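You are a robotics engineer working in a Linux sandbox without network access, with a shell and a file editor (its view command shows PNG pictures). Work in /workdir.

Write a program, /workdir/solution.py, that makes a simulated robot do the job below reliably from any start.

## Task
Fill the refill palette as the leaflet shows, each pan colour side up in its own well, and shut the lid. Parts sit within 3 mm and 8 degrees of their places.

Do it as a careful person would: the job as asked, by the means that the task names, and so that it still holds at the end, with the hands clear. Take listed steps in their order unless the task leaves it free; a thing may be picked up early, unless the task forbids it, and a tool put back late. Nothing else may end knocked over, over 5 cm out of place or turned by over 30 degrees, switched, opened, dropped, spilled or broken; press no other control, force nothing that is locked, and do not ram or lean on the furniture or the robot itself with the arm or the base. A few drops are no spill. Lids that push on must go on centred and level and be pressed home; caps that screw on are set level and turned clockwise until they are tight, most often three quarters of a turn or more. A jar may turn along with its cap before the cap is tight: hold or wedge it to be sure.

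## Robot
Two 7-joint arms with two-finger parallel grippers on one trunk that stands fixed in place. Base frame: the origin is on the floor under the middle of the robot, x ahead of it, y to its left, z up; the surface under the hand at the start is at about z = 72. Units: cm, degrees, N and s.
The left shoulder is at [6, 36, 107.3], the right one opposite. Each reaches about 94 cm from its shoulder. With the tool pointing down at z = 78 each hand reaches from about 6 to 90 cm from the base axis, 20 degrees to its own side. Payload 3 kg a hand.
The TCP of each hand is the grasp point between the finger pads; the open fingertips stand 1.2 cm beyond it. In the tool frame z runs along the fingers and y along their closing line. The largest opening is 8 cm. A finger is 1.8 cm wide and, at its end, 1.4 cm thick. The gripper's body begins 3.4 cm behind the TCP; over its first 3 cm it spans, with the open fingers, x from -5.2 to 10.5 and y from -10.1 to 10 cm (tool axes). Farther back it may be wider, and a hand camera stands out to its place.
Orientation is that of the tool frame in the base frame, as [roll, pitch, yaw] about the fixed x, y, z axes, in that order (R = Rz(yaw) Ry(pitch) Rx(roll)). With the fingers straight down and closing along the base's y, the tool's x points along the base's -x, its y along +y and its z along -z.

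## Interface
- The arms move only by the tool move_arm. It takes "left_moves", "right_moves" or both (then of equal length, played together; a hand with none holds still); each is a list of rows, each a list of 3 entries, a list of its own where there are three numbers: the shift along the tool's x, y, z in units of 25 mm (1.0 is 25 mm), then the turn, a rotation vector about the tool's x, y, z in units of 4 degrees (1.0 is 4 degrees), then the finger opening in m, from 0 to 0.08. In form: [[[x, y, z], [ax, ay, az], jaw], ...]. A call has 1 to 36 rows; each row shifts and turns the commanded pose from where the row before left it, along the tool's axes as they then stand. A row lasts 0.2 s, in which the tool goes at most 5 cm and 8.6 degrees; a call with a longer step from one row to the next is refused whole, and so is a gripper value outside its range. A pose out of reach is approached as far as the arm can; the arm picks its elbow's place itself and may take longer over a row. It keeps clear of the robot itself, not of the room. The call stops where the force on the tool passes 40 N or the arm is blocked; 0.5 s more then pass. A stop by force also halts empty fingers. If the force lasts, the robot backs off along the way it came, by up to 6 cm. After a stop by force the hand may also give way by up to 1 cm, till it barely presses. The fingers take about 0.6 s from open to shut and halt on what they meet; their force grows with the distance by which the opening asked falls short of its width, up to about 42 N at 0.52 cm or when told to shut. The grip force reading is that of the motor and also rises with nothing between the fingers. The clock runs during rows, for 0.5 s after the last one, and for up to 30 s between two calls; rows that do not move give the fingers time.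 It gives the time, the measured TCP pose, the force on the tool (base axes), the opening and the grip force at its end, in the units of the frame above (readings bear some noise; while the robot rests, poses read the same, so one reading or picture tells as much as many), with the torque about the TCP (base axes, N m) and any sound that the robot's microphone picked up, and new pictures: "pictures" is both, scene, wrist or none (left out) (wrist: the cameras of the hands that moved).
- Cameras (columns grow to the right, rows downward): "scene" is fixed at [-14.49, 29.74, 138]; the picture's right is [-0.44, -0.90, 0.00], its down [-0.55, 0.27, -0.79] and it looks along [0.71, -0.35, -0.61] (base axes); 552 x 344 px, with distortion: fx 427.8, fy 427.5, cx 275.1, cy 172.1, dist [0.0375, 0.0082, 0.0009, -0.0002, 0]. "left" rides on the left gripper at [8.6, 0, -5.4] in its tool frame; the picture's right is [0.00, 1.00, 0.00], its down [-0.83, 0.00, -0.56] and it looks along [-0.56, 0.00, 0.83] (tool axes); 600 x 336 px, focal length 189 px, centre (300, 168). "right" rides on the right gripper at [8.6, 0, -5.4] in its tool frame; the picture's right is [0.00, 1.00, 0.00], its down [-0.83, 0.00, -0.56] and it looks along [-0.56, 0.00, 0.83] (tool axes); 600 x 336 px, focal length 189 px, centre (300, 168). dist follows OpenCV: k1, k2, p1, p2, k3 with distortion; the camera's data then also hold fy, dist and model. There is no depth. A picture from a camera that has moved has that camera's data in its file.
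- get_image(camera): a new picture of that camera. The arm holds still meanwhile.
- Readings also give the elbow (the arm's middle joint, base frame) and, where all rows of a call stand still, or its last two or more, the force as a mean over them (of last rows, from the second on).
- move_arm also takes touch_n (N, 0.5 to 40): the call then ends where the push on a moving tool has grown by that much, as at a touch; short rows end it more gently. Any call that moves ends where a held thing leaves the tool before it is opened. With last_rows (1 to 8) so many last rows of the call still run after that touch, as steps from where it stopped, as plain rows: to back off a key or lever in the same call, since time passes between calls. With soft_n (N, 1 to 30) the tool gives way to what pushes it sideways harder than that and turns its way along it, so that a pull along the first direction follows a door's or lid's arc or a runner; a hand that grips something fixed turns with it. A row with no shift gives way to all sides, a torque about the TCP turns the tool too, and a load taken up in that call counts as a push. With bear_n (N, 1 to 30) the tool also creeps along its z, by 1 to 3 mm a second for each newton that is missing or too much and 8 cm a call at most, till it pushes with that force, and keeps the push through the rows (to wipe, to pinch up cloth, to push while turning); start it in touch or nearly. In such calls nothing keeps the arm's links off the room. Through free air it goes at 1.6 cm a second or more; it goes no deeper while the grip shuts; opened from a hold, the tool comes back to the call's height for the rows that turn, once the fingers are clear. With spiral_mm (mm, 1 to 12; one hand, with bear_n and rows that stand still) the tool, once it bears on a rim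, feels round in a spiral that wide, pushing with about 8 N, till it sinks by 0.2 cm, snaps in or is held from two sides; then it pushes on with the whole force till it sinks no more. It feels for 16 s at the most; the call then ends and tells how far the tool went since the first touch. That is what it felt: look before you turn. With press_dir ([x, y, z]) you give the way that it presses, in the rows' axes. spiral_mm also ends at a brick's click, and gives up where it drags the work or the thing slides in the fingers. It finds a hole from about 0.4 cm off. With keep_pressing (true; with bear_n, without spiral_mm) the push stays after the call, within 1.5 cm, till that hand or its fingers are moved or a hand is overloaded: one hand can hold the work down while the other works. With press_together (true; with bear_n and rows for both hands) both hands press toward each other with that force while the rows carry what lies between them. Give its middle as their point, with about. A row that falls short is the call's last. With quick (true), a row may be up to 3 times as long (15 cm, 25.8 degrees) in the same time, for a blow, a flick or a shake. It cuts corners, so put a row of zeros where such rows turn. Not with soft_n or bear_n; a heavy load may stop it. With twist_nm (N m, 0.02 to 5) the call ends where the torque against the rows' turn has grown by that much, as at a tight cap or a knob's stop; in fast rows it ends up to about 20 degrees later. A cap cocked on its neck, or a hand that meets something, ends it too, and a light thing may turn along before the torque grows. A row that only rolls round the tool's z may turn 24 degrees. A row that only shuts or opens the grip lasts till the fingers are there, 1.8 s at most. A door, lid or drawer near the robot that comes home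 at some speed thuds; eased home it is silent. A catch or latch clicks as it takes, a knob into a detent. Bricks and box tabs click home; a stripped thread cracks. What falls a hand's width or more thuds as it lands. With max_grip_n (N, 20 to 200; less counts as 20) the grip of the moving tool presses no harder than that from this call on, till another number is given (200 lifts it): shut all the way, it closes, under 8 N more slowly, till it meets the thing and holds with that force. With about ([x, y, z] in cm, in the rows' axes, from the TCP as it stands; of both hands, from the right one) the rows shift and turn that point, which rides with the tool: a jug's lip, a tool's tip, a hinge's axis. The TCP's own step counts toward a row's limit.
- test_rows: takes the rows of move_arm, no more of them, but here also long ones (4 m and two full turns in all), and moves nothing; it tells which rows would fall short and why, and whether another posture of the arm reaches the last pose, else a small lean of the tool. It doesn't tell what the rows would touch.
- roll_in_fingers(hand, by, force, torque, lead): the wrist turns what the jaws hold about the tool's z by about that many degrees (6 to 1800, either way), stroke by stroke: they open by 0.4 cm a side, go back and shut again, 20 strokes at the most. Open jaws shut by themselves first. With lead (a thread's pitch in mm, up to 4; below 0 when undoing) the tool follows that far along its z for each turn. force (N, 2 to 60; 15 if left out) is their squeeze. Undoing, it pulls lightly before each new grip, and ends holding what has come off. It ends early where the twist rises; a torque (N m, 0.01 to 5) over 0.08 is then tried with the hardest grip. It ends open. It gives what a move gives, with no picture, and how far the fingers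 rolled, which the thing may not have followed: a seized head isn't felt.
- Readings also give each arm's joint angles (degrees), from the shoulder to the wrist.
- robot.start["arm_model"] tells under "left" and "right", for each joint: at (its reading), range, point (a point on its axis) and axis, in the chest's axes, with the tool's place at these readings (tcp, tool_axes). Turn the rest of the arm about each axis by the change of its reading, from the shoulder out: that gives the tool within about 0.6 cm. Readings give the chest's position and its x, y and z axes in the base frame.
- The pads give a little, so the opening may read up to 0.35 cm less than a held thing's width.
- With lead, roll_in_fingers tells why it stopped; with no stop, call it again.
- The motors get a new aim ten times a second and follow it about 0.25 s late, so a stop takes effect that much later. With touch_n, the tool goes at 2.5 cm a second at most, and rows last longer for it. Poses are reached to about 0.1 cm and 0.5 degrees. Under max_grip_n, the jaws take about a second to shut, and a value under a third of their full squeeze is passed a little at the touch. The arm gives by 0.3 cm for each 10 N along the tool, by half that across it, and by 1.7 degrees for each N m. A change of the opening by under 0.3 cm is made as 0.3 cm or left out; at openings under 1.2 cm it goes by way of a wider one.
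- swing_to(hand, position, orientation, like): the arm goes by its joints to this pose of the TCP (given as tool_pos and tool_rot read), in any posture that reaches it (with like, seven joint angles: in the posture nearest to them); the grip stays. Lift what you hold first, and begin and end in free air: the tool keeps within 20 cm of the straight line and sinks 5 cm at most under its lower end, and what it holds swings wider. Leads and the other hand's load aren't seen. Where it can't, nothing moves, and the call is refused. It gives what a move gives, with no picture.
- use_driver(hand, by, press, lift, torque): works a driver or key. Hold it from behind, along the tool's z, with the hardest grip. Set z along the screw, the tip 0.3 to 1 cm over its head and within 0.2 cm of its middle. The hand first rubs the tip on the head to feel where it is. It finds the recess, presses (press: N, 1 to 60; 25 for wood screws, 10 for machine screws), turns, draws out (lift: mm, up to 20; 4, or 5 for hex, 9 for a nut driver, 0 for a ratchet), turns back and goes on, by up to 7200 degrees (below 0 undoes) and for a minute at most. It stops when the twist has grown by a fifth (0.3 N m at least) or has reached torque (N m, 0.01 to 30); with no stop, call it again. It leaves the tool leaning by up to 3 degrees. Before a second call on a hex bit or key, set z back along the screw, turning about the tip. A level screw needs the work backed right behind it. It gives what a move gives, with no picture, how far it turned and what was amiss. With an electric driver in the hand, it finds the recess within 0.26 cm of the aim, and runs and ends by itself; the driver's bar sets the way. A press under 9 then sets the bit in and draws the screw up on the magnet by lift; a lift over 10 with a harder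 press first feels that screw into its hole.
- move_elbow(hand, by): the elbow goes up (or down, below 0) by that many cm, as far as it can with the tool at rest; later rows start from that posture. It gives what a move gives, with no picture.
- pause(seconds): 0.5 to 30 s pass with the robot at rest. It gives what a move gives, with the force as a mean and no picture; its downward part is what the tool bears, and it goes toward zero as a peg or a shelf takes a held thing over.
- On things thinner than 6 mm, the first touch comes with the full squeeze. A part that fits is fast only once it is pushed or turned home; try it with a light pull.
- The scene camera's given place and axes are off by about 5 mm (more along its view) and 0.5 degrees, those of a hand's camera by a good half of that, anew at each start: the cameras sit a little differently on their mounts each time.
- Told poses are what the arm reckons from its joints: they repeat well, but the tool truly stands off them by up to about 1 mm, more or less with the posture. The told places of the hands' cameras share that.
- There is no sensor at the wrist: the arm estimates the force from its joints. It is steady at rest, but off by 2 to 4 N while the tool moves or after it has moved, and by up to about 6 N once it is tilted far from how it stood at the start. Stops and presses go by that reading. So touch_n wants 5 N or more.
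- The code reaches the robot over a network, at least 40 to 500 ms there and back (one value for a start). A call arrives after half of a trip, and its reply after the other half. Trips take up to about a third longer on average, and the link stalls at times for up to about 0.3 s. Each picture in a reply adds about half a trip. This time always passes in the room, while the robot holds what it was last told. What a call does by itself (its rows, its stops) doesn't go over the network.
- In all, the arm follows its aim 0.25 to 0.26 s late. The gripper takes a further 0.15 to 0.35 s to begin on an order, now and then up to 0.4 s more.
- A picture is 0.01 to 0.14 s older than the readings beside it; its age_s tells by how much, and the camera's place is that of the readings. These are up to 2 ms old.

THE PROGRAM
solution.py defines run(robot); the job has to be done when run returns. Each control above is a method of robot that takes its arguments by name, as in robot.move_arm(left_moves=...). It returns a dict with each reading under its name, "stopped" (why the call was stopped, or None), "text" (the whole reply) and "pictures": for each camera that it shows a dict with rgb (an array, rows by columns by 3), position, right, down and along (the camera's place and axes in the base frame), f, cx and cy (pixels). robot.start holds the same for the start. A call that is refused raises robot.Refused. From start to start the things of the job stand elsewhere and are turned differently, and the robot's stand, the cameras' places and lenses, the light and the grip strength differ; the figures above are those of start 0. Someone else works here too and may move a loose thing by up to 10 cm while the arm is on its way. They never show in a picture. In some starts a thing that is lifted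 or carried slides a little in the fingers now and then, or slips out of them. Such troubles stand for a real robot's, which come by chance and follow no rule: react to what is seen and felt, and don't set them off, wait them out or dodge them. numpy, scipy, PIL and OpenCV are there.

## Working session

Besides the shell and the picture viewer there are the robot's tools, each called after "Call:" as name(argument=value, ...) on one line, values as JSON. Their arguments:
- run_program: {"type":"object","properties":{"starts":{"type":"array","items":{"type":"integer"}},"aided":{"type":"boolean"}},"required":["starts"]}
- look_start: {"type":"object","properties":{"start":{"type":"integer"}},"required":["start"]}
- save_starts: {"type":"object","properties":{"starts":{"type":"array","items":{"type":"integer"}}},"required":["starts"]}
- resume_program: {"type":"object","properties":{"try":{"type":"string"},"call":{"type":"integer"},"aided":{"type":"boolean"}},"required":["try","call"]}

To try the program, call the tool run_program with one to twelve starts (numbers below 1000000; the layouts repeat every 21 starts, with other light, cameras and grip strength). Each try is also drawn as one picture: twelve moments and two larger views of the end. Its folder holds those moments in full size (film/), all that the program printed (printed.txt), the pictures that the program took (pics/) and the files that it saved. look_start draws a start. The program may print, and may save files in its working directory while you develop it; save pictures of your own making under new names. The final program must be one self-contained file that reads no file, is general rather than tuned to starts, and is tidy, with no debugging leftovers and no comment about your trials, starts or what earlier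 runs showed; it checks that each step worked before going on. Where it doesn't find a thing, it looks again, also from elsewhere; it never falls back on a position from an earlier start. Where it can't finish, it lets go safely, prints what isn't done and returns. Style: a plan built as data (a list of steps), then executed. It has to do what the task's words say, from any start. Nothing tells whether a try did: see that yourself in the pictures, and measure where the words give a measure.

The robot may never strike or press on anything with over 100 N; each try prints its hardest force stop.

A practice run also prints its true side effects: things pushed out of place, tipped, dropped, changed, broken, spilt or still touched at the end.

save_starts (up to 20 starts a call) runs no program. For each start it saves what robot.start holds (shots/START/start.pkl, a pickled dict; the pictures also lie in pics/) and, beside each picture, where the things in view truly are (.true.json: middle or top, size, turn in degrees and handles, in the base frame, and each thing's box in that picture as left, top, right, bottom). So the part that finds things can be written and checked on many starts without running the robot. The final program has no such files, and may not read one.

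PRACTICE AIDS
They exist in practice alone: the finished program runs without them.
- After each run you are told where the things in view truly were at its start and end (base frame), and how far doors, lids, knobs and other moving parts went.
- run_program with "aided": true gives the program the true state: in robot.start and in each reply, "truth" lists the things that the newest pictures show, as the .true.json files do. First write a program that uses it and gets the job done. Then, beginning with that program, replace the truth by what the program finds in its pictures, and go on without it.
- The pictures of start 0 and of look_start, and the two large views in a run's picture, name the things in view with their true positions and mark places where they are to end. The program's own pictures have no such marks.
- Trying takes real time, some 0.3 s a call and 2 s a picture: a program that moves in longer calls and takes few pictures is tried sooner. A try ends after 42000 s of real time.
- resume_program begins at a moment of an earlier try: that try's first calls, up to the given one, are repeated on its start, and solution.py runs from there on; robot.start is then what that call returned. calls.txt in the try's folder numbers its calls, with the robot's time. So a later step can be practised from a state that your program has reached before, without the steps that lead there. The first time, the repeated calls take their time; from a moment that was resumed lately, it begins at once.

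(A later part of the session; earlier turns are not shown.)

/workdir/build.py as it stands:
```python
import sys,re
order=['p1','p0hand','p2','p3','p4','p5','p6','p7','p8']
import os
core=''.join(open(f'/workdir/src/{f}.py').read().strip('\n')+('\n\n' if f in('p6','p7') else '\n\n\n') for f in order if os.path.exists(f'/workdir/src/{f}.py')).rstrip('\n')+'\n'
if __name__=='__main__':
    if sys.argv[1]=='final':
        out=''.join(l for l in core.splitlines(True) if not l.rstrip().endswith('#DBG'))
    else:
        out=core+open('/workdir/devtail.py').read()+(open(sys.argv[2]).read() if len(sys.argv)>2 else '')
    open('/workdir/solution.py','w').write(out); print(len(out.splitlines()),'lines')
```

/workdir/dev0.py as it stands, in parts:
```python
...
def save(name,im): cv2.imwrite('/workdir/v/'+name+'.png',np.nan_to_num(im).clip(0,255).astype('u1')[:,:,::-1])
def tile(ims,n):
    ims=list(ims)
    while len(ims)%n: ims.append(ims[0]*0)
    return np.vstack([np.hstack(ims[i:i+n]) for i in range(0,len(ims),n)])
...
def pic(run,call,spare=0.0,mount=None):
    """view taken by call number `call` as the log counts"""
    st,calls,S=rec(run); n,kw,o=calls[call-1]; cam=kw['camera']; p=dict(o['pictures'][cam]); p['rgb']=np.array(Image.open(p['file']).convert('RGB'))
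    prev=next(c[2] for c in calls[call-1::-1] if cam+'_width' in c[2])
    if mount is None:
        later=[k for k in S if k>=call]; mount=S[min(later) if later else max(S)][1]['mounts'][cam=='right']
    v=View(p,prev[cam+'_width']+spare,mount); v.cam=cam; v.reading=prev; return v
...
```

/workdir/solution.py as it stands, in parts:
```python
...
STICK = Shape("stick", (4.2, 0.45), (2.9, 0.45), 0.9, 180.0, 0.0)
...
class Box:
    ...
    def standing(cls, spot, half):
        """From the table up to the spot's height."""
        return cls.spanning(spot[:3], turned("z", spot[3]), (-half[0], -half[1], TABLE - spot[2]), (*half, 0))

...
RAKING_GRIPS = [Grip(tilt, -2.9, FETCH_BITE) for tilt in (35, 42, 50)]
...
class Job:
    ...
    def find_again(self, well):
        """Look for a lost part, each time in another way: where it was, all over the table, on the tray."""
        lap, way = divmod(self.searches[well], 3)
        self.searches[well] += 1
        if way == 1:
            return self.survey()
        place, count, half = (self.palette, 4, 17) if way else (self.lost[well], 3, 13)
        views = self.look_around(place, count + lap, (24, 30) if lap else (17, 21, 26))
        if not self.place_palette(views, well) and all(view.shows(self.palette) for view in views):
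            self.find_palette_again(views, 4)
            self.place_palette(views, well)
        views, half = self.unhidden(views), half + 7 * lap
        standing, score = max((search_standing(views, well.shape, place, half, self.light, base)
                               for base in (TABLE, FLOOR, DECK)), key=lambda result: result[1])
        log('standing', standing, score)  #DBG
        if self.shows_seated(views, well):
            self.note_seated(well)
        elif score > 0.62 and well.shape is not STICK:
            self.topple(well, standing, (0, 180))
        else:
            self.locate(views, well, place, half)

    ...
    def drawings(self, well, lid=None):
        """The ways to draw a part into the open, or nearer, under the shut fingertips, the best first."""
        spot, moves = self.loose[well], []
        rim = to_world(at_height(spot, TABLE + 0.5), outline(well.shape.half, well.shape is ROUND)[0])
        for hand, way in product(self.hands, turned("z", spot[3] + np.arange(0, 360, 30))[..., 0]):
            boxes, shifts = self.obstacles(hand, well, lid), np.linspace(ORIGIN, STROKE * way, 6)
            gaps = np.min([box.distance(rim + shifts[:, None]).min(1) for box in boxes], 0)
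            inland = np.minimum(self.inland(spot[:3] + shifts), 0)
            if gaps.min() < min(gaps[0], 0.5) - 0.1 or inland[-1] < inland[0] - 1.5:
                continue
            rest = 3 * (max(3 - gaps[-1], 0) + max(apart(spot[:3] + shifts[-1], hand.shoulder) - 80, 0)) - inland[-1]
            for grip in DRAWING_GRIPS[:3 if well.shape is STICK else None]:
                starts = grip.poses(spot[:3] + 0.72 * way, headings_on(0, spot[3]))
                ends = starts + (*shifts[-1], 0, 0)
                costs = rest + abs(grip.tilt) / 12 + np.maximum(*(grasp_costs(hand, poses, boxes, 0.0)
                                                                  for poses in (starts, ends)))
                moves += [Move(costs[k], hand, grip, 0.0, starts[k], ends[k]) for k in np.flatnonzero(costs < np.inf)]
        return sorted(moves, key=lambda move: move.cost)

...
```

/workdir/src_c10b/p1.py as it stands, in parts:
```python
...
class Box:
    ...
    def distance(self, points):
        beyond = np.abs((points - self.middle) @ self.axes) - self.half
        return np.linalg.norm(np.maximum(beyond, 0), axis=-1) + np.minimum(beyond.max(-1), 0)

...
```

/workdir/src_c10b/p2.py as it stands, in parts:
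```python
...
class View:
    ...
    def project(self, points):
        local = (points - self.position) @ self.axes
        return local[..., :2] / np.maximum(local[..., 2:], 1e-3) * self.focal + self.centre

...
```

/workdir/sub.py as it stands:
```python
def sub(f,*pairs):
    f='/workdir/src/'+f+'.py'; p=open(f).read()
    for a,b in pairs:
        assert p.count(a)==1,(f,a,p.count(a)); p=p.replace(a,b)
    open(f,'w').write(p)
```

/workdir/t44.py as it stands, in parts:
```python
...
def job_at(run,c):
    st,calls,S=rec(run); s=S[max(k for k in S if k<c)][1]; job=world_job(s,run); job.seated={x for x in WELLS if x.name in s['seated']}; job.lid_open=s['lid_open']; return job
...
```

```bash
cd /workdir && ls runs | tail -14 && cat lg && cat ev && W=220 ./lg 040_start102 140 200 | head -120
```

```text
038_start95
039_start86
040_start100
040_start101
040_start102
040_start103
040_start104
040_start105
040_start106
040_start107
040_start96
040_start97
040_start98
040_start99
#!/bin/bash
# lg RUN FROM TO [pattern] : log lines by call number, trimmed
awk -v a=$2 -v b=$3 '{n=substr($1,2)+0; if(n>=a&&n<=b)print}' /workdir/runs/$1/log.txt | grep -E "${4:-.}" | sed -E 's/\[[-0-9., ]+\] sw/sw/; s/None t/t/; s/ +/ /g; s/\[ /[/g; s/ \]/]/g; s/stopped in row ([0-9]+) \([a-z ]+\): the force on the tool changed[^;]*;[^t]*the commanded pose is now the measured one/TOUCH\1/; s/; the commanded pose is now the measured one//; s/array//g; s/Grip\(tilt=(-?[0-9]+), shift=([0-9.]+), bite=([0-9.]+)\)/G\1,\2/' | cut -c1-${W:-190}
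#!/bin/bash
# ev RUNPREFIX : troubles, slips, force stops, thuds
for d in /workdir/runs/$1*; do r=$(basename $d); echo "== $r feel:$(grep -c ' down ' $d/log.txt) $(grep -o 'real.*' $d/log.txt)"; grep -E "SLIP|TROUBLE|passed its limit|thud|TURN|TOPPLE|Error|blocked" $d/log.txt | grep -v "slipped out" | sed -E 's/ into its well//; s/set the //; s/ +/ /g; s/\(the readings are from after the stop\)//; s/; the commanded pose is now the measured one//; s/the force on the tool passed its limit/LIMIT/' | cut -c1-${W:-150}; done
[140] play right 30 [74.86 -6.73 83.49 373.65 27.] err [0.01 -0.01 0.01 0.09 -0.09] 3.70 [0.0, -0.5, -1.5] t 269.10 sw 12.73 ey -30.69 twist 27.11 
[140] elbow [12.7 -11.7 -7.8 -3.9 0. 3.9 7.8 11.7] [0 6 6 6 6 6 3 0] [1.72 0.92 0.45 0.16 0.5 0.91 1.29 1.63] 3 [21.85 -2.51 -22.79 3.81 41.63 -7.48 -27.38]
swung 1 [-0.01 -0.04 0.01 -0.11 0.1] [-0.05 0.21 0.19 -0.11 0.87 0.28 -0.72] None 271.00
[142] play right 6 [82.87 -1.14 77.43 379.81 27.9] err [-0.03 0.01 -0.03 -0.19 -0.1] 3.70 [0.0, 0.2, -1.8] t 272.90 sw 0.97 ey -22.79 twist 2.71 
[143] fit square [83.05 -1.56 73. 26.38] [-0. -0.43] 6.38 [0. 0. 0. 0.] 0.00
[143] TROUBLE set the red pan into its well it was not where it had been
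[143] way [[47.0, -26.0, 104.3, 334.3, 21.5], [34.0, -35.0, 114.0, 180.0, 0.0]] ends [2.67 2.7]
[143] elbow [1. -11.7 -7.8 -3.9 0. 3.9 7.8 11.7] [12 3 7 12 12 12 12 13] [3.61 5.44 5.37 4.62 3.8 3.1 2.48 1.94] 7 [-7.32 0.95 11.07 -1.03 -19.04 1.86 9.46]
swung 2 [0.02 -0.02 -0.05 0. 0.] [0.45 0.01 -0.75 -0. 1.22 -0.19 -0.51] None 274.70
swung 2 [0. -0.01 0.03 -0. 0.1] [1.12 -0.15 -1.77 0.23 2.84 -0.46 -1.36] None 275.70
[146] play right 13 [51.99 -22.51 100.62 340.49 22.3] err [0.05 0.06 0.04 -0.06 -0.12] 3.70 [0.5, -1.2, -0.1] t 279.70 sw 0.87 ey -36.08 twist 7.33 
[146] elbow [0.9 -11.7 -7.8 -3.9 0. 3.9 7.8 11.7] [0 0 3 11 1 0 0 0] [1.64 4.11 3.33 2.32 1.44 2.34 3.19 3.91] 3 [-19.97 -0.57 20.37 0.66 8.12 -1.92 -5.75]
swung 1 [-0.01 0.04 0. 0.06 0.1] [-1.03 -0.13 1.13 -0.06 0.38 -0.08 -0.15] None 282.00
[148] play right 11 [42.7 -29.06 107.53 282.55 14.2] err [0.02 -0.07 0.02 -0.32 -0.16] 3.70 [0.0, -1.1, -1.5] t 284.90 sw -13.42 ey -32.10 twist -8.08 
[148] elbow [-13.4 -11.7 -7.8 -3.9 0. 3.9 7.8 11.7] [0 2 10 0 0 0 0 0] [2.33 2.11 1.62 1.13 1.5 1.97 2.43 2.89] 2 [8.87 1.53 -8.17 -0.11 -5.16 0.45 4.37]
swung 1 [0. 0.01 -0.01 0.2 -0.] [-1.77 -0.33 1.67 0.01 0.96 -0.05 -0.97] None 286.00
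[150] play right 10 [37.22 -32.77 111.49 218.4 5.4] err [-0.03 -0.02 -0.08 -0.18 0.01] 3.70 [-0.3, -1.2, 0.5] t 288.70 sw -13.89 ey -31.41 twist -9.09 
[150] elbow [-13.9 -11.7 -7.8 -3.9 0. 3.9 7.8 11.7] [0 1 5 7 0 0 0 0] [1.7 1.49 1.13 0.85 1.31 1.78 2.24 2.69] 3 [12.21 1.45 -10.03 0.11 -6.66 -0.52 6.8]
swung 1 [0. -0.02 0.03 -0. 0.] [0.59 -0.15 -0.57 -0.11 -0.34 0.12 0.3] None 289.90
[152] play right 7 [33.98 -34.98 113.96 180. -0.2] err [-0.02 0.02 -0.04 -0. -0.2] 3.70 [0.1, -1.5, 0.4] t 292.00 sw -9.43 ey -32.59 twist -5.87 
[152] way [[79.2, -2.1, 82.3, 15.0, 15.0]] ends [5. 3.95]
[153] play left 25 [79.28 -2.02 82.23 15.25 15.] err [0.07 0.12 -0.05 0.25 -0.] 2.81 [0.5, 0.4, 0.5] t 297.70 sw 1.36 ey 20.39 twist 2.97 
[154] jaws 8.00 7.98 0.10 None [79.3 -2.02 82.28 15.23 15.1]
[155] way [[80.2, 0.4, 86.2, -30.0, 15.0]] ends [4.1 3.96]
[155] elbow [1.4 -11.7 -7.8 -3.9 0. 3.9 7.8 11.7] [7 8 8 8 8 5 3 1] [1.07 0.83 0.54 0.71 0.98 1.25 1.52 1.79] 2 [5.08 0.08 -9.87 0.34 11.07 -0.84 -3.88]
swung 1 [0.01 -0.03 0. -0.03 -0.1] [0.52 0.32 -1.03 -0.24 1.33 0.14 -0.52] None 301.20
[157] play left 8 [80.21 0.4 86.21 -30.15 14.9] err [-0.01 0. 0. -0.15 -0.1] 7.98 [1.5, 0.1, -1.4] t 303.50 sw 5.64 ey 23.71 twist 3.03 
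[158] way [[59.6, 8.9, 88.7, 270.0, 30.0], [82.9, 5.7, 89.9, 270.0, 30.0]] ends [3.94 5.]
[158] elbow [5.6 -11.7 -7.8 -3.9 0. 3.9 7.8 11.7] [9 1 3 4 6 8 10 14] [2.33 3.5 3.28 3.03 2.76 2.47 2.15 1.81] 7 [-4.31 0.63 7. -0.2 -8.03 0.53 3.45]
swung 1 [-0.01 0.04 -0.03 0.13 -0.] [-0.69 0.27 1.2 0. -1.37 0.17 0.65] None 305.50
[160] play left 14 [73.6 3.15 87.05 67.53 19.7] err [0.08 -0. 0.02 -0.04 -0.12] 7.98 [0.4, 1.0, -0.5] t 309.10 sw -11.11 ey 18.49 twist -1.72 
[160] elbow [-11.1 -11.7 -7.8 -3.9 0. 3.9 7.8 11.7] [2 1 32 35 37 37 37 37] [1.73 1.77 1.47 1.16 0.85 0.53 0.57 0.87] 5 [-12.34 -0.83 18.85 -0.73 -16.65 2.54 7.28]
swung 1 [-0.04 0.01 0.01 0. 0.2] [-0.06 0.13 0.25 0.03 -0.35 0.16 0.22] None 310.60
[163] play left 37 [82.86 5.63 89.92 269.9 29.9] err [-0.04 -0.03 -0.02 -0.1 -0.1] 7.98 [1.6, -0.5, 0.3] t 319.40 sw -6.46 ey 26.40 twist -6.06 
[164] palette [53.33 -8.46 72.65 176.76] [0.01 -0.04 -0. 0.05] 2 2 False 0.03
[164] fit square [63.25 -14.19 73.65 177.1] [0. -0.02] 0.40 [0.92 1. 0.42 1.] 0.02
[164] fit square [59.16 -13.93 73.65 175.88] [-0. -0.04] -0.83 [1. 0.92 0.5 1.] 0.01
[164] fit square [54.96 -13.71 73.65 176.39] [0.11 -0.02] -0.31 [0.75 0.83 0.58 1.] 0.01
[164] palette [53.27 -8.45 72.65 176.77] [-0.05 -0.02 0. 0.07] 5 6 True 0.26
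[164] fit square [63.28 -14.2 73.65 177.14] [-0.03 -0.01] 0.44 [1. 1. 0.42 1.] 0.04
[164] fit square [59.22 -13.93 73.65 176.67] [-0.06 -0.04] -0.03 [1. 0.92 0.83 0.92] 0.03
[164] fit square [55.03 -13.7 73.65 176.36] [0.04 -0.03] -0.35 [0.83 1. 1. 0.92] 0.03
[164] palette [53.32 -8.44 72.68 176.8] [-0. -0.01 0.03 0.09] 16 16 True 0.30
[164] standing [87.4 -14.2 74.6 30.] 0.67
[164] seated finds red pan []
[164] TOPPLE [87.4 -14.2 74.6 30.] left [84.54 -15.85 75.1 -150. 0.] [88.44 -13.6 75.1 -150. 0.] inf
[164] TROUBLE set the red pan into its well no hand can topple it
[164] way [[34.0, 35.0, 114.0, 180.0, 0.0]] ends [5. 5.]
[164] elbow [-6.5 -11.7 -7.8 -3.9 0. 3.9 7.8 11.7] [18 17 18 19 21 21 21 21] [1.5 1.99 1.63 1.26 0.89 0.52 0.58 0.87] 5 [-5.14 -0.48 11.47 0.83 -10.96 -2.41 2.77]
swung 1 [0. 0.05 -0.02 0.05 0.1] [-0.06 -0.12 -0.17 0.47 0.16 -0.29 -0.17] None 321.80
[166] play left 21 [34.09 34.9 114.07 179.8 -0.] err [0.09 -0.1 0.07 -0.2 -0.] 7.98 [1.9, -0.2, 0.2] t 326.70 sw 6.75 ey 39.79 twist 4.20 
[166] way [[83.6, -14.2, 83.9, 360.0, 15.0]] ends [2.72 2.47]
[166] elbow [-9.4 -11.7 -7.8 -3.9 0. 3.9 7.8 11.7] [26 25 27 2 0 0 0 0] [1.17 1.29 1.08 1.15 1.47 1.82 2.18 2.57] 2 [1.57 0.14 -1.16 0.02 -0.95 -0.11 1.03]
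swung 1 [0.02 0.02 0. 0.1 0.] [0.03 0.06 -0.04 -0.12 -0.05 0.01 -0.13] None 327.80
[168] play right 27 [83.65 -14.29 83.93 360.15 14.8] err [0.07 -0.09 0.05 0.15 -0.2] 3.70 [-1.2, -1.3, -0.2] t 333.90 sw 14.62 ey -31.00 twist 10.51 
[168] elbow [14.6 -11.7 -7.8 -3.9 -0. 3.9 7.8 11.7] [0 1 1 1 1 1 1 1] [1.12 0.9 0.6 0.3 0. 0.3 0.59 0.89] 4 [11.38 -1.87 -17.11 0.97 20.08 -2.68 -9.11]
swung 1 [0. -0.02 -0.01 -0.02 -0.1] [-0.88 0.07 1.31 0.03 -0.98 0.08 0.41] None 335.10
[170] play right 1 [83.55 -14.19 83.89 360.05 15.2] err [-0.03 0.01 0.01 0.05 0.2] 3.70 [-1.1, -0.6, -0.4] t 336.20 sw 0.68 ey -27.49 twist 1.96 
[171] jaws 8.00 7.98 0.10 None [83.56 -14.17 83.92 360.05 15.2]
[172] way [[82.1, -11.2, 82.6, 330.0, 30.0]] ends [2.52 2.29]
[172] elbow [0.7 -11.7 -7.8 -3.9 -0. 3.9 7.8 11.7] [4 1 2 3 4 5 7 7] [1.43 2.4 2.1 1.8 1.48 1.17 0.84 0.8] 7 [-8.85 0.96 13. -0.63 -15.48 1.69 7.23]
swung 1 [0. 0.01 0.01 -0.08 0.] [-0.15 0.24 0.5 -0.27 -0.92 0.41 0.47] None 339.80
[174] play right 7 [82.12 -11.16 82.61 330.3 30.1] err [-0. -0.01 0.04 0.3 0.1] 7.98 [0.6, -0.8, -0.5] t 341.90 sw -5.30 ey -23.81 twist 5.49 
[175] way [[69.5, -15.7, 90.5, 276.8, 30.1], [68.6, -15.6, 96.6, 174.0, 30.0], [85.6, -20.8, 91.5, 75.0, 30.0]] ends [2.33 5.]
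[175] elbow [-5.3 -11.7 -7.8 -3.9 -0. 3.9 7.8 11.7] [16 1 12 22 38 40 40 40] [1.52 2.03 1.72 1.4 1.08 0.75 0.55 0.85] 6 [-10.76 0.39 15.54 -1.54 -17.13 5.12 7.09]
swung 1 [0.01 -0.01 -0.02 -0.1 0.1] [0.36 0.21 -0.34 -0.16 0.43 0.18 -0.29] None 343.90
[178] play right 40 [85.63 -20.7 91.63 75.1 30.2] err [-0.01 0.07 0.09 0.1 0.2] 7.98 [-0.3, 0.2, -0.7] t 353.60 sw -5.98 ey -31.70 twist -7.46 
[179] fit square [63.52 -14.28 73.65 176.97] [-0.28 0.05] 0.19 [1. 1. 0.92 1.] 0.03
[179] fit square [59.48 -14.05 73.65 176.67] [-0.33 0.04] -0.11 [0.92 1. 1. 1.] 0.04
[179] fit square [55.31 -13.83 73.65 177.16] [-0.26 0.06] 0.39 [1. 0.92 0.92 0.83] 0.03
[179] palette [53.5 -8.53 72.58 176.96] [0.19 -0.09 -0.07 0.18] 10 15 False 0.36
[179] standing [87.4 -5.5 75.75 60.] 0.07
[179] seated finds red pan []
[179] way [[34.0, -35.0, 114.0, 180.0, 0.0]] ends [5. 2.7]
[179] elbow [-6. -11.7 -7.8 -3.9 0. 3.9 7.8 11.7] [13 12 13 13 15 19 21 2] [2.61 3.41 2.87 2.32 1.75 1.18 0.96 1.23] 6 [-9.82 -0.31 16.83 1.13 -15.3 -3.99 5.25]
swung 1 [0.02 -0.03 0. 0.15 -0.2] [0.42 0.21 -0.63 -0.13 0.3 0.29 -0.05] None 356.30
[181] play right 21 [33.93 -34.98 113.96 179.9 -0.1] err [-0.07 0.02 -0.04 -0.1 -0.1] 7.98 [-0.4, -2.1, -0.1] t 361.10 sw -3.59 ey -35.19 twist -2.21 
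[181] way [[34.0, 25.0, 102.0, 205.0, 20.0]] ends [5. 5.]
[182] play left 8 [33.95 25.01 102.04 205.17 20.2] err [-0.05 0.01 0.04 0.17 0.2] 7.98 [0.4, 0.9, 0.4] t 363.40 sw -2.24 ey 37.19 twist -3.59 
[183] way [[34.0, 1.0, 102.0, 205.0, 20.0]] ends [5. 5.]
[184] play left 7 [33.97 0.98 101.99 205.03 19.9] err [-0.03 -0.02 -0.01 0.03 -0.1] 7.98 [0.5, 0.8, -0.3] t 365.80 sw -4.14 ey 32.42 twist -6.60 
[185] way [[52.0, 1.0, 102.0, 185.0, 20.0]] ends [5. 5.]
[186] play left 7 [52.08 1.07 101.99 184.97 20.1] err [0.08 0.07 -0.01 -0.03 0.1] 7.98 [0.0, -0.2, 0.1] t 368.00 sw 5.47 ey 28.40 twist 1.49 
[187] way [[54.0, 21.0, 102.0, 125.0, 15.0]] ends [5. 5.]
[188] play left 10 [54. 20.98 102.02 125.03 14.8] err [0. -0.02 0.02 0.03 -0.2] 7.98 [0.6, 0.7, 0.2] t 370.90 sw 0.61 ey 33.00 twist 2.04 
[189] way [[68.0, 31.0, 102.0, 35.0, 32.0]] ends [5. 5.]
[190] play left 16 [68.03 30.97 102.06 34.91 32.1] err [0.03 -0.03 0.06 -0.09 0.1] 7.98 [0.2, 0.6, 1.2] t 375.10 sw 1.25 ey 35.10 twist 10.59 
[191] way [[78.0, 11.0, 102.0, 10.0, 32.0]] ends [5. 5.]
[192] play left 8 [77.95 10.97 102.07 10.05 31.9] err [-0.05 -0.03 0.07 0.05 -0.1] 7.98 [1.3, -0.3, 0.9] t 377.80 sw 8.84 ey 31.10 twist 13.02 
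[193] way [[72.0, -7.0, 102.0, -5.0, 32.0]] ends [5. 5.]
[194] play left 7 [72.04 -7.01 102.02 -5.1 32.1] err [0.04 -0.01 0.02 -0.1 0.1] 7.98 [1.7, -0.5, 1.0] t 380.10 sw 12.96 ey 25.62 twist 14.33 
[195] survey [53.5 -8.75 72.65 177.] 0.92
[195] lid 0.75 0.08 112.50
[195] found [53.5 -8.75 72.65 177.] 112.02 [48.5 -25.5 72. -168.31] 35 {'red': ([90.6, 1.2, 73.0, 20.0], 0.43, 0.1), 'pin': ([58.8, 18.8, 73.0, 10.0], 0.61, 0.15), 'bro': ([34.8, -14.6, 73.0, 0.0], 0.59, 0.06), 'gre': ([
[195] lid 0.75 0.08 112.50
[195] found [53.5 -8.75 72.65 177.] 112.02 [48.5 -25.5 72. -168.31] 35 {'red': ([90.6, 1.2, 73.0, 20.0], 0.43, 0.1), 'pin': ([58.8, 18.8, 73.0, 10.0], 0.61, 0.15), 'bro': ([34.8, -14.6, 73.0, 0.0], 0.59, 0.06), 'gre': ([
[195] RAKE red pan second applicator left Grip(tilt=35, shift=-2.9, bite=0.72) [25.93 14.37 73.68 115. 35.] [84.5 3.73 75.65 -22.33 25.] 11.41
[196] jaws 2.00 1.98 0.10 None [72.04 -6.98 102.02 -5. 32.1]
[196] way [[25.9, 14.4, 77.4, 115.0, 35.0]] ends [5. 3.58]
[197] play left 21 [25.98 14.34 77.22 114.93 34.8] err [0.05 -0.03 -0.16 -0.07 -0.2] 1.98 [-0.3, 1.0, 0.5] t 416.40 sw 5.16 ey 24.60 twist 8.50 
[198] fit stick [24.74 16.92 72.9 114.92] [-0.09 0.] -0.08 [0.92 1. 1. 1.] 0.03
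[199] play left 3 [25.91 14.32 74.66 114.82 35.1] err [-0.05 0.03 -0.02 -0.1 0.1] 1.98 [-2.4, 1.8, 1.7] t 417.90 sw 6.11 ey 23.20 twist 9.95 
[200] play left 4 [25.96 14.34 73.68 114.82 35.1] err [0. 0.05 0. -0.1 0.1] 1.98 [-0.9, 1.6, 1.9] t 419.30 sw 6.29 ey 22.70 twist 10.54 
```

```bash
cd /workdir && cat t44.py | head -80; cat > t51.py <<'E'
from t44 import *
job = job_at('040_start102', 160)
p = np.array([87.4,-14.2,74.6])
print(sorted(round(float(b.distance(p)),2) for b in job.clutter)[:6])
E
python t51.py
```

```text
from dev0 import *
def job_at(run,c):
    st,calls,S=rec(run); s=S[max(k for k in S if k<c)][1]; job=world_job(s,run); job.seated={x for x in WELLS if x.name in s['seated']}; job.lid_open=s['lid_open']; return job
if __name__=='__main__':
  job=job_at('031_start50',180); w=WN['brown']
  for pal in (job.palette,np.array([58,-6.25,72.65,181.])):
    job.palette=pal; job.lid=55.12
    print([(m.hand.name,m.grip.tilt,m.skew,round(m.source[3]),round(m.cost,1)) for m in job.fetchings(w)[:8]])
    print([(m.hand.name,m.grip.tilt,round(m.cost,1)) for m in job.endings(w,job.lid_open)])
    t=time.time(); print(job.staging_move(w,job.lid_open),time.time()-t)
[0.1, 3.4, 3.41, 3.6, 3.85, 3.9]
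```

```bash
cd /workdir && ls runs/040_start102 runs/040_start102/film | head -40; ls runs/040_start102/pics | sed -n '1,200p' | grep -E "^(15[0-9]|16[0-9])" 
```

```text
runs/040_start102:
calls.txt
film
film.png
log.txt
pics
printed.txt
rec.pkl
solution.py
states.pkl

runs/040_start102/film:
00_0s.png
01_51s.png
02_88s.png
03_136s.png
04_193s.png
05_271s.png
06_335s.png
07_486s.png
08_699s.png
09_907s.png
10_1007s.png
11_1160s.png
156_left.json
156_left.png
162_left.json
162_left.png
```

View /workdir/runs/040_start102/pics/156_left.png

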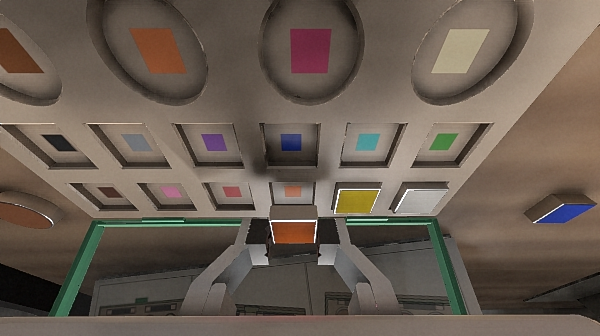

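View /workdir/runs/040_start102/film.png

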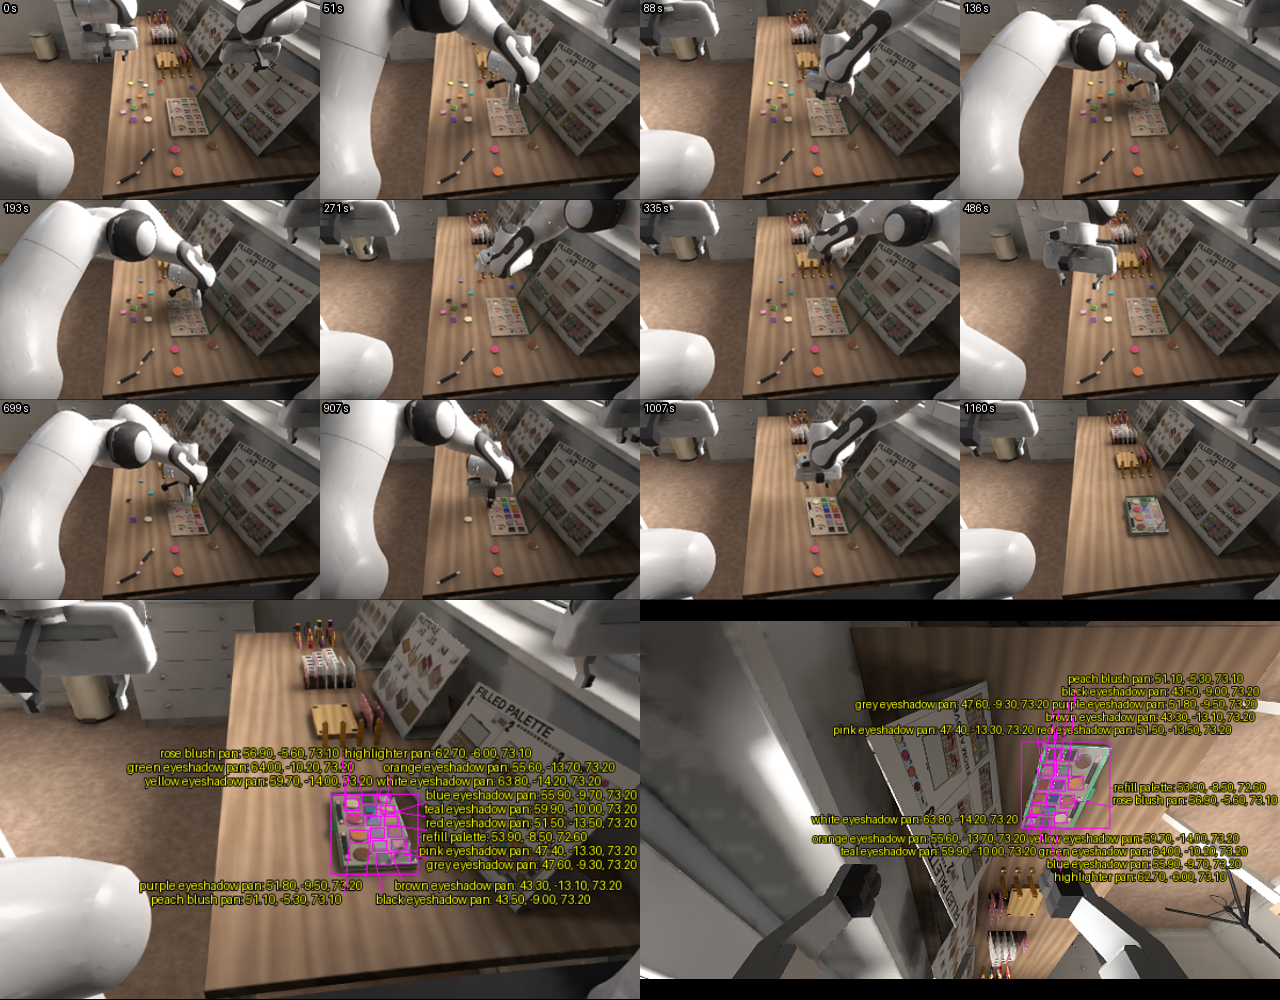

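```bash
cd /workdir && grep -n "def pic\|def rect\|def save\|def tile\|def topview\|def rec" -A8 dev0.py | head -90; cat > t51.py <<'E'
from t44 import *
job = job_at('040_start102', 160)
p = np.array([87.4,-14.2,74.6])
for b in sorted(job.clutter,key=lambda b:float(b.distance(p)))[:8]: print(b.middle.round(1), b.half.round(1), round(float(b.distance(p)),2))
E
python t51.py
```

```text
9:def save(name,im): cv2.imwrite('/workdir/v/'+name+'.png',np.nan_to_num(im).clip(0,255).astype('u1')[:,:,::-1])
10:def tile(ims,n):
11-    ims=list(ims)
12-    while len(ims)%n: ims.append(ims[0]*0)
13-    return np.vstack([np.hstack(ims[i:i+n]) for i in range(0,len(ims),n)])
14-def drawbox(im,v,b,col):
15-    c=b.corners(); p=v.project(c)
16-    for i in range(8):
17-        for j in (1,2,4):
18-            if not i&j and ((c[[i,i|j]]-v.position)@v.axes[:,2]>1).all(): cv2.line(im,tuple((p[i]*8).astype(int).tolist()),tuple((p[i|j]*8).astype(int).tolist()),col,1,cv2.LINE_AA,3)
--
21:def record(run):
22-    """start, calls with pictures restored"""
23-    st,calls=pickle.load(open(f'/workdir/runs/{run}/rec.pkl','rb'))
24-    files=sorted(f for f in glob.glob(f'/workdir/runs/{run}/pics/*.png') if not os.path.basename(f).startswith('000')); files.sort(key=lambda f:int(os.path.basename(f).split('_')[0]))
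25-    i=0
26-    for n,kw,o in calls:
27-        for c,p in (o.get('pictures') or {}).items():
28-            p['rgb']=np.array(Image.open(files[i]).convert('RGB')); p['file']=files[i]; i+=1
29-    return st,calls
--
49:def topview(job,k=5,extra=()):
50-    im=np.full((110*k,100*k,3),255,'u1')
51-    def px(p): return np.stack([(p[...,0]-15)*k,(55-p[...,1])*k],-1)
52-    def box(b,col,fill=False):
53-        h=cv2.convexHull((px(b.corners())*8).astype(np.int32))
54-        cv2.polylines(im,[h],True,col,1,cv2.LINE_AA,3)
55-    for b in sorted(job.clutter,key=lambda b:b.corners()[:,2].max()):
56-        h=(b.corners()[:,2].max()-72)/18; box(b,(int(255*h),0,int(255*(1-h))))
57-    for b in job.upright()+job.tray_boxes(): box(b,(120,120,120))
--
73:def rec(run):
74-    st,calls=pickle.load(open(f'/workdir/runs/{run}/rec.pkl','rb'))
75-    files=sorted(f for f in glob.glob(f'/workdir/runs/{run}/pics/*.png') if not os.path.basename(f).startswith('000')); files.sort(key=lambda f:int(os.path.basename(f).split('_')[0]))
76-    i=0
77-    for n,kw,o in calls:
78-        for c,p in (o.get('pictures') or {}).items(): p['file']=files[i]; i+=1
79-    S=pickle.load(open(f'/workdir/runs/{run}/states.pkl','rb'))
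80-    return st,calls,S
81:def pic(run,call,spare=0.0,mount=None):
82-    """view taken by call number `call` as the log counts"""
83-    st,calls,S=rec(run); n,kw,o=calls[call-1]; cam=kw['camera']; p=dict(o['pictures'][cam]); p['rgb']=np.array(Image.open(p['file']).convert('RGB'))
84-    prev=next(c[2] for c in calls[call-1::-1] if cam+'_width' in c[2])
85-    if mount is None:
86-        later=[k for k in S if k>=call]; mount=S[min(later) if later else max(S)][1]['mounts'][cam=='right']
87-    v=View(p,prev[cam+'_width']+spare,mount); v.cam=cam; v.reading=prev; return v
88:def rect(v,spot,half=2.4,step=0.02,mask=False):
89-    w=copy.copy(v)
90-    if not mask: w.shown=np.ones_like(v.shown)
91-    return np.nan_to_num(w.colours(to_world(np.asarray(spot,float),grid(np.broadcast_to(half,2),step)))).clip(0,255)[::-1].copy()
92-def mark(im,half,circ=False,step=0.02,col=(0,255,0)):
93-    for p in outline(half,circ)[0][::2]: cv2.circle(im,(int(round(im.shape[1]//2+p[0]/step)),int(round(im.shape[0]//2-p[1]/step))),1,col,-1)
94-    return im
95-def fits(run):
96-    out=[]
[ 87.2 -13.8  73.2] [1.  1.4 1.3] 0.1
[ 92.8 -14.2  74.7] [1.4 2.  1.3] 3.4
[ 92.5 -14.2  76.2] [1.4 1.7 1.3] 3.41
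[ 87.2 -18.8  73.2] [1.  1.4 1.3] 3.6
[ 92.5 -14.2  77.7] [1.4 1.7 1.3] 3.85
[ 93.  -14.2  73.2] [1.4 1.7 1.3] 3.9
[ 92.  -14.   79.2] [1.7 1.7 1.3] 4.39
[87.2 -8.5 73.2] [1.2 1.4 1.3] 4.5
```

```bash
cd /workdir && cat > t51.py <<'E'
from t44 import *
run='040_start102'
ims=[]
for c in (155,158,164):
    v=pic(run,c); im=v.rgb.copy() if hasattr(v,'rgb') else None
    p=v.project(np.array([[87.4,-14.2,74.6]]))[0]
    im=np.ascontiguousarray(np.nan_to_num(im).clip(0,255).astype('u1'))
    cv2.circle(im,(int(p[0]),int(p[1])),14,(0,255,0),1); ims.append(im)
save('a',tile(ims,2))
E
python t51.py || grep -n "class View" -A25 src/p2.py
```

```text
(no output)
```

View /workdir/v/a.png

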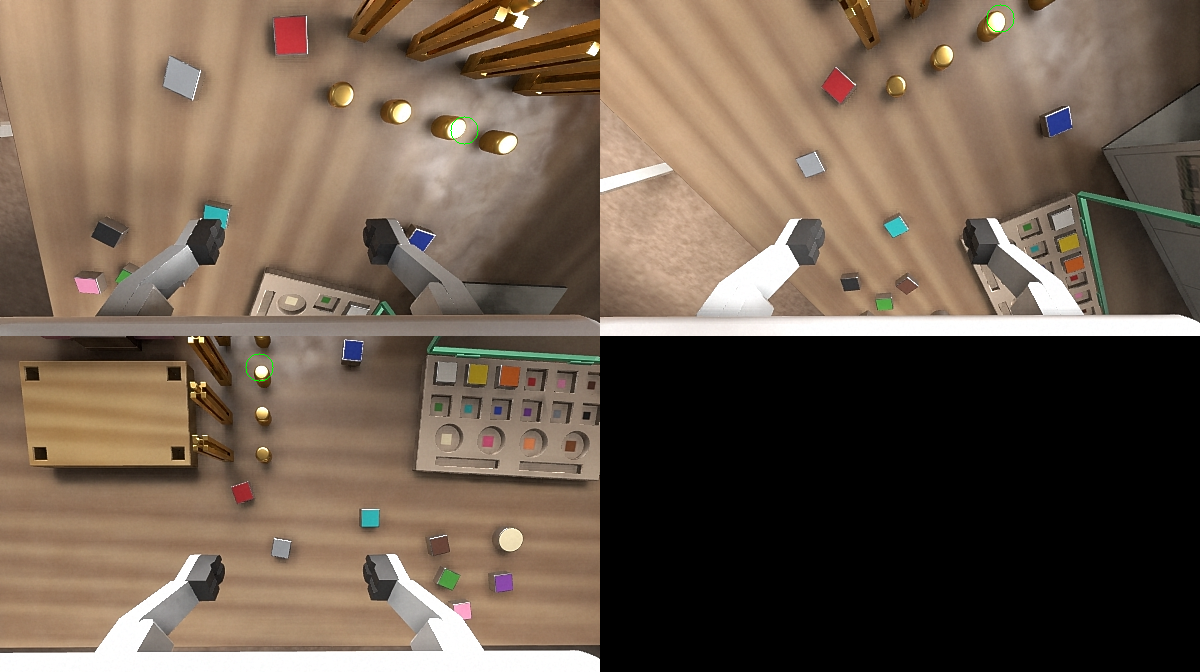

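```bash
cd /workdir && cat > t52.py <<'E'
from sub import sub
sub('p6',("""        elif score > 0.62 and well.shape is not STICK:
""","""        elif score > 0.62 and well.shape is not STICK and all(box.distance(standing[:3]) > 1 for box in self.clutter):
"""))
sub('p7',("""        spot, moves = self.loose[well], []
        for hand, grip, slope, turn, beyond in product(self.hands, RAKING_GRIPS, (17, 10), (0, -20, 20), (0.7, 0, -0.7)):
""","""        spot, moves = self.loose[well], []
        slopes, turns, beyonds = (17, 10), (0, -20, 20), (0.7, 0, -0.7)
        for hand, grip, slope, turn, beyond in product(self.hands, RAKING_GRIPS, slopes, turns, beyonds):
"""))
E
python t52.py && cp -r src src_c11a && cat build.py lint.py && python lint.py && wc -l solution.py && grep -n "DBG\|log(\|keep(\|open(\|pickle\|truth" solution.py
```

```text
import sys,re
order=['p1','p0hand','p2','p3','p4','p5','p6','p7','p8']
import os
core=''.join(open(f'/workdir/src/{f}.py').read().strip('\n')+('\n\n' if f in('p6','p7') else '\n\n\n') for f in order if os.path.exists(f'/workdir/src/{f}.py')).rstrip('\n')+'\n'
if __name__=='__main__':
    if sys.argv[1]=='final':
        out=''.join(l for l in core.splitlines(True) if not l.rstrip().endswith('#DBG'))
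    else:
        out=core+open('/workdir/devtail.py').read()+(open(sys.argv[2]).read() if len(sys.argv)>2 else '')
    open('/workdir/solution.py','w').write(out); print(len(out.splitlines()),'lines')
import ast,re,collections,subprocess
subprocess.run('python build.py final',shell=True)
s=open('solution.py').read()
for i,l in enumerate(s.splitlines(),1):
    if len(l)>120: print('LONG',i,len(l),l.strip())
t=ast.parse(s)
words=collections.Counter(re.findall(r'[A-Za-z_]\w*',re.sub(r'""".*?"""|#.*?$','',s,flags=re.S|re.M)))
for n in ast.walk(t):
    if isinstance(n,(ast.FunctionDef,ast.ClassDef)) and words[n.name]<2 and not n.name.startswith('__') and n.name!='run': print('unused def',n.name)
    if isinstance(n,ast.FunctionDef):
        st={x.id for x in ast.walk(n) if isinstance(x,ast.Name) and isinstance(x.ctx,ast.Store)}|{a.arg for a in n.args.args}
        ld={x.id for x in ast.walk(n) if isinstance(x,ast.Name) and isinstance(x.ctx,ast.Load)}
        if st-ld-{'_'}: print('unused in',n.name,st-ld-{'_'})
loads={x.id for x in ast.walk(t) if isinstance(x,ast.Name) and isinstance(x.ctx,ast.Load)}
for n in t.body:
    for x in ast.walk(n) if isinstance(n,ast.Assign) else ():
        if isinstance(x,ast.Name) and isinstance(x.ctx,ast.Store) and x.id not in loads: print('unused const',x.id)
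    if isinstance(n,(ast.Import,ast.ImportFrom)):
        for a in n.names:
            if (a.asname or a.name) not in loads: print('unused import',a.name)
al={x.attr for x in ast.walk(t) if isinstance(x,ast.Attribute) and isinstance(x.ctx,ast.Load)}
print('attrs never read',{x.attr for x in ast.walk(t) if isinstance(x,ast.Attribute) and isinstance(x.ctx,ast.Store)}-al)
print('log/keep',loads&{'log','keep','open','pickle'})
2127 lines
attrs never read set()
log/keep set()
2127 solution.py
322:    return np.log(np.maximum(colours, 0) + 15.0)
```

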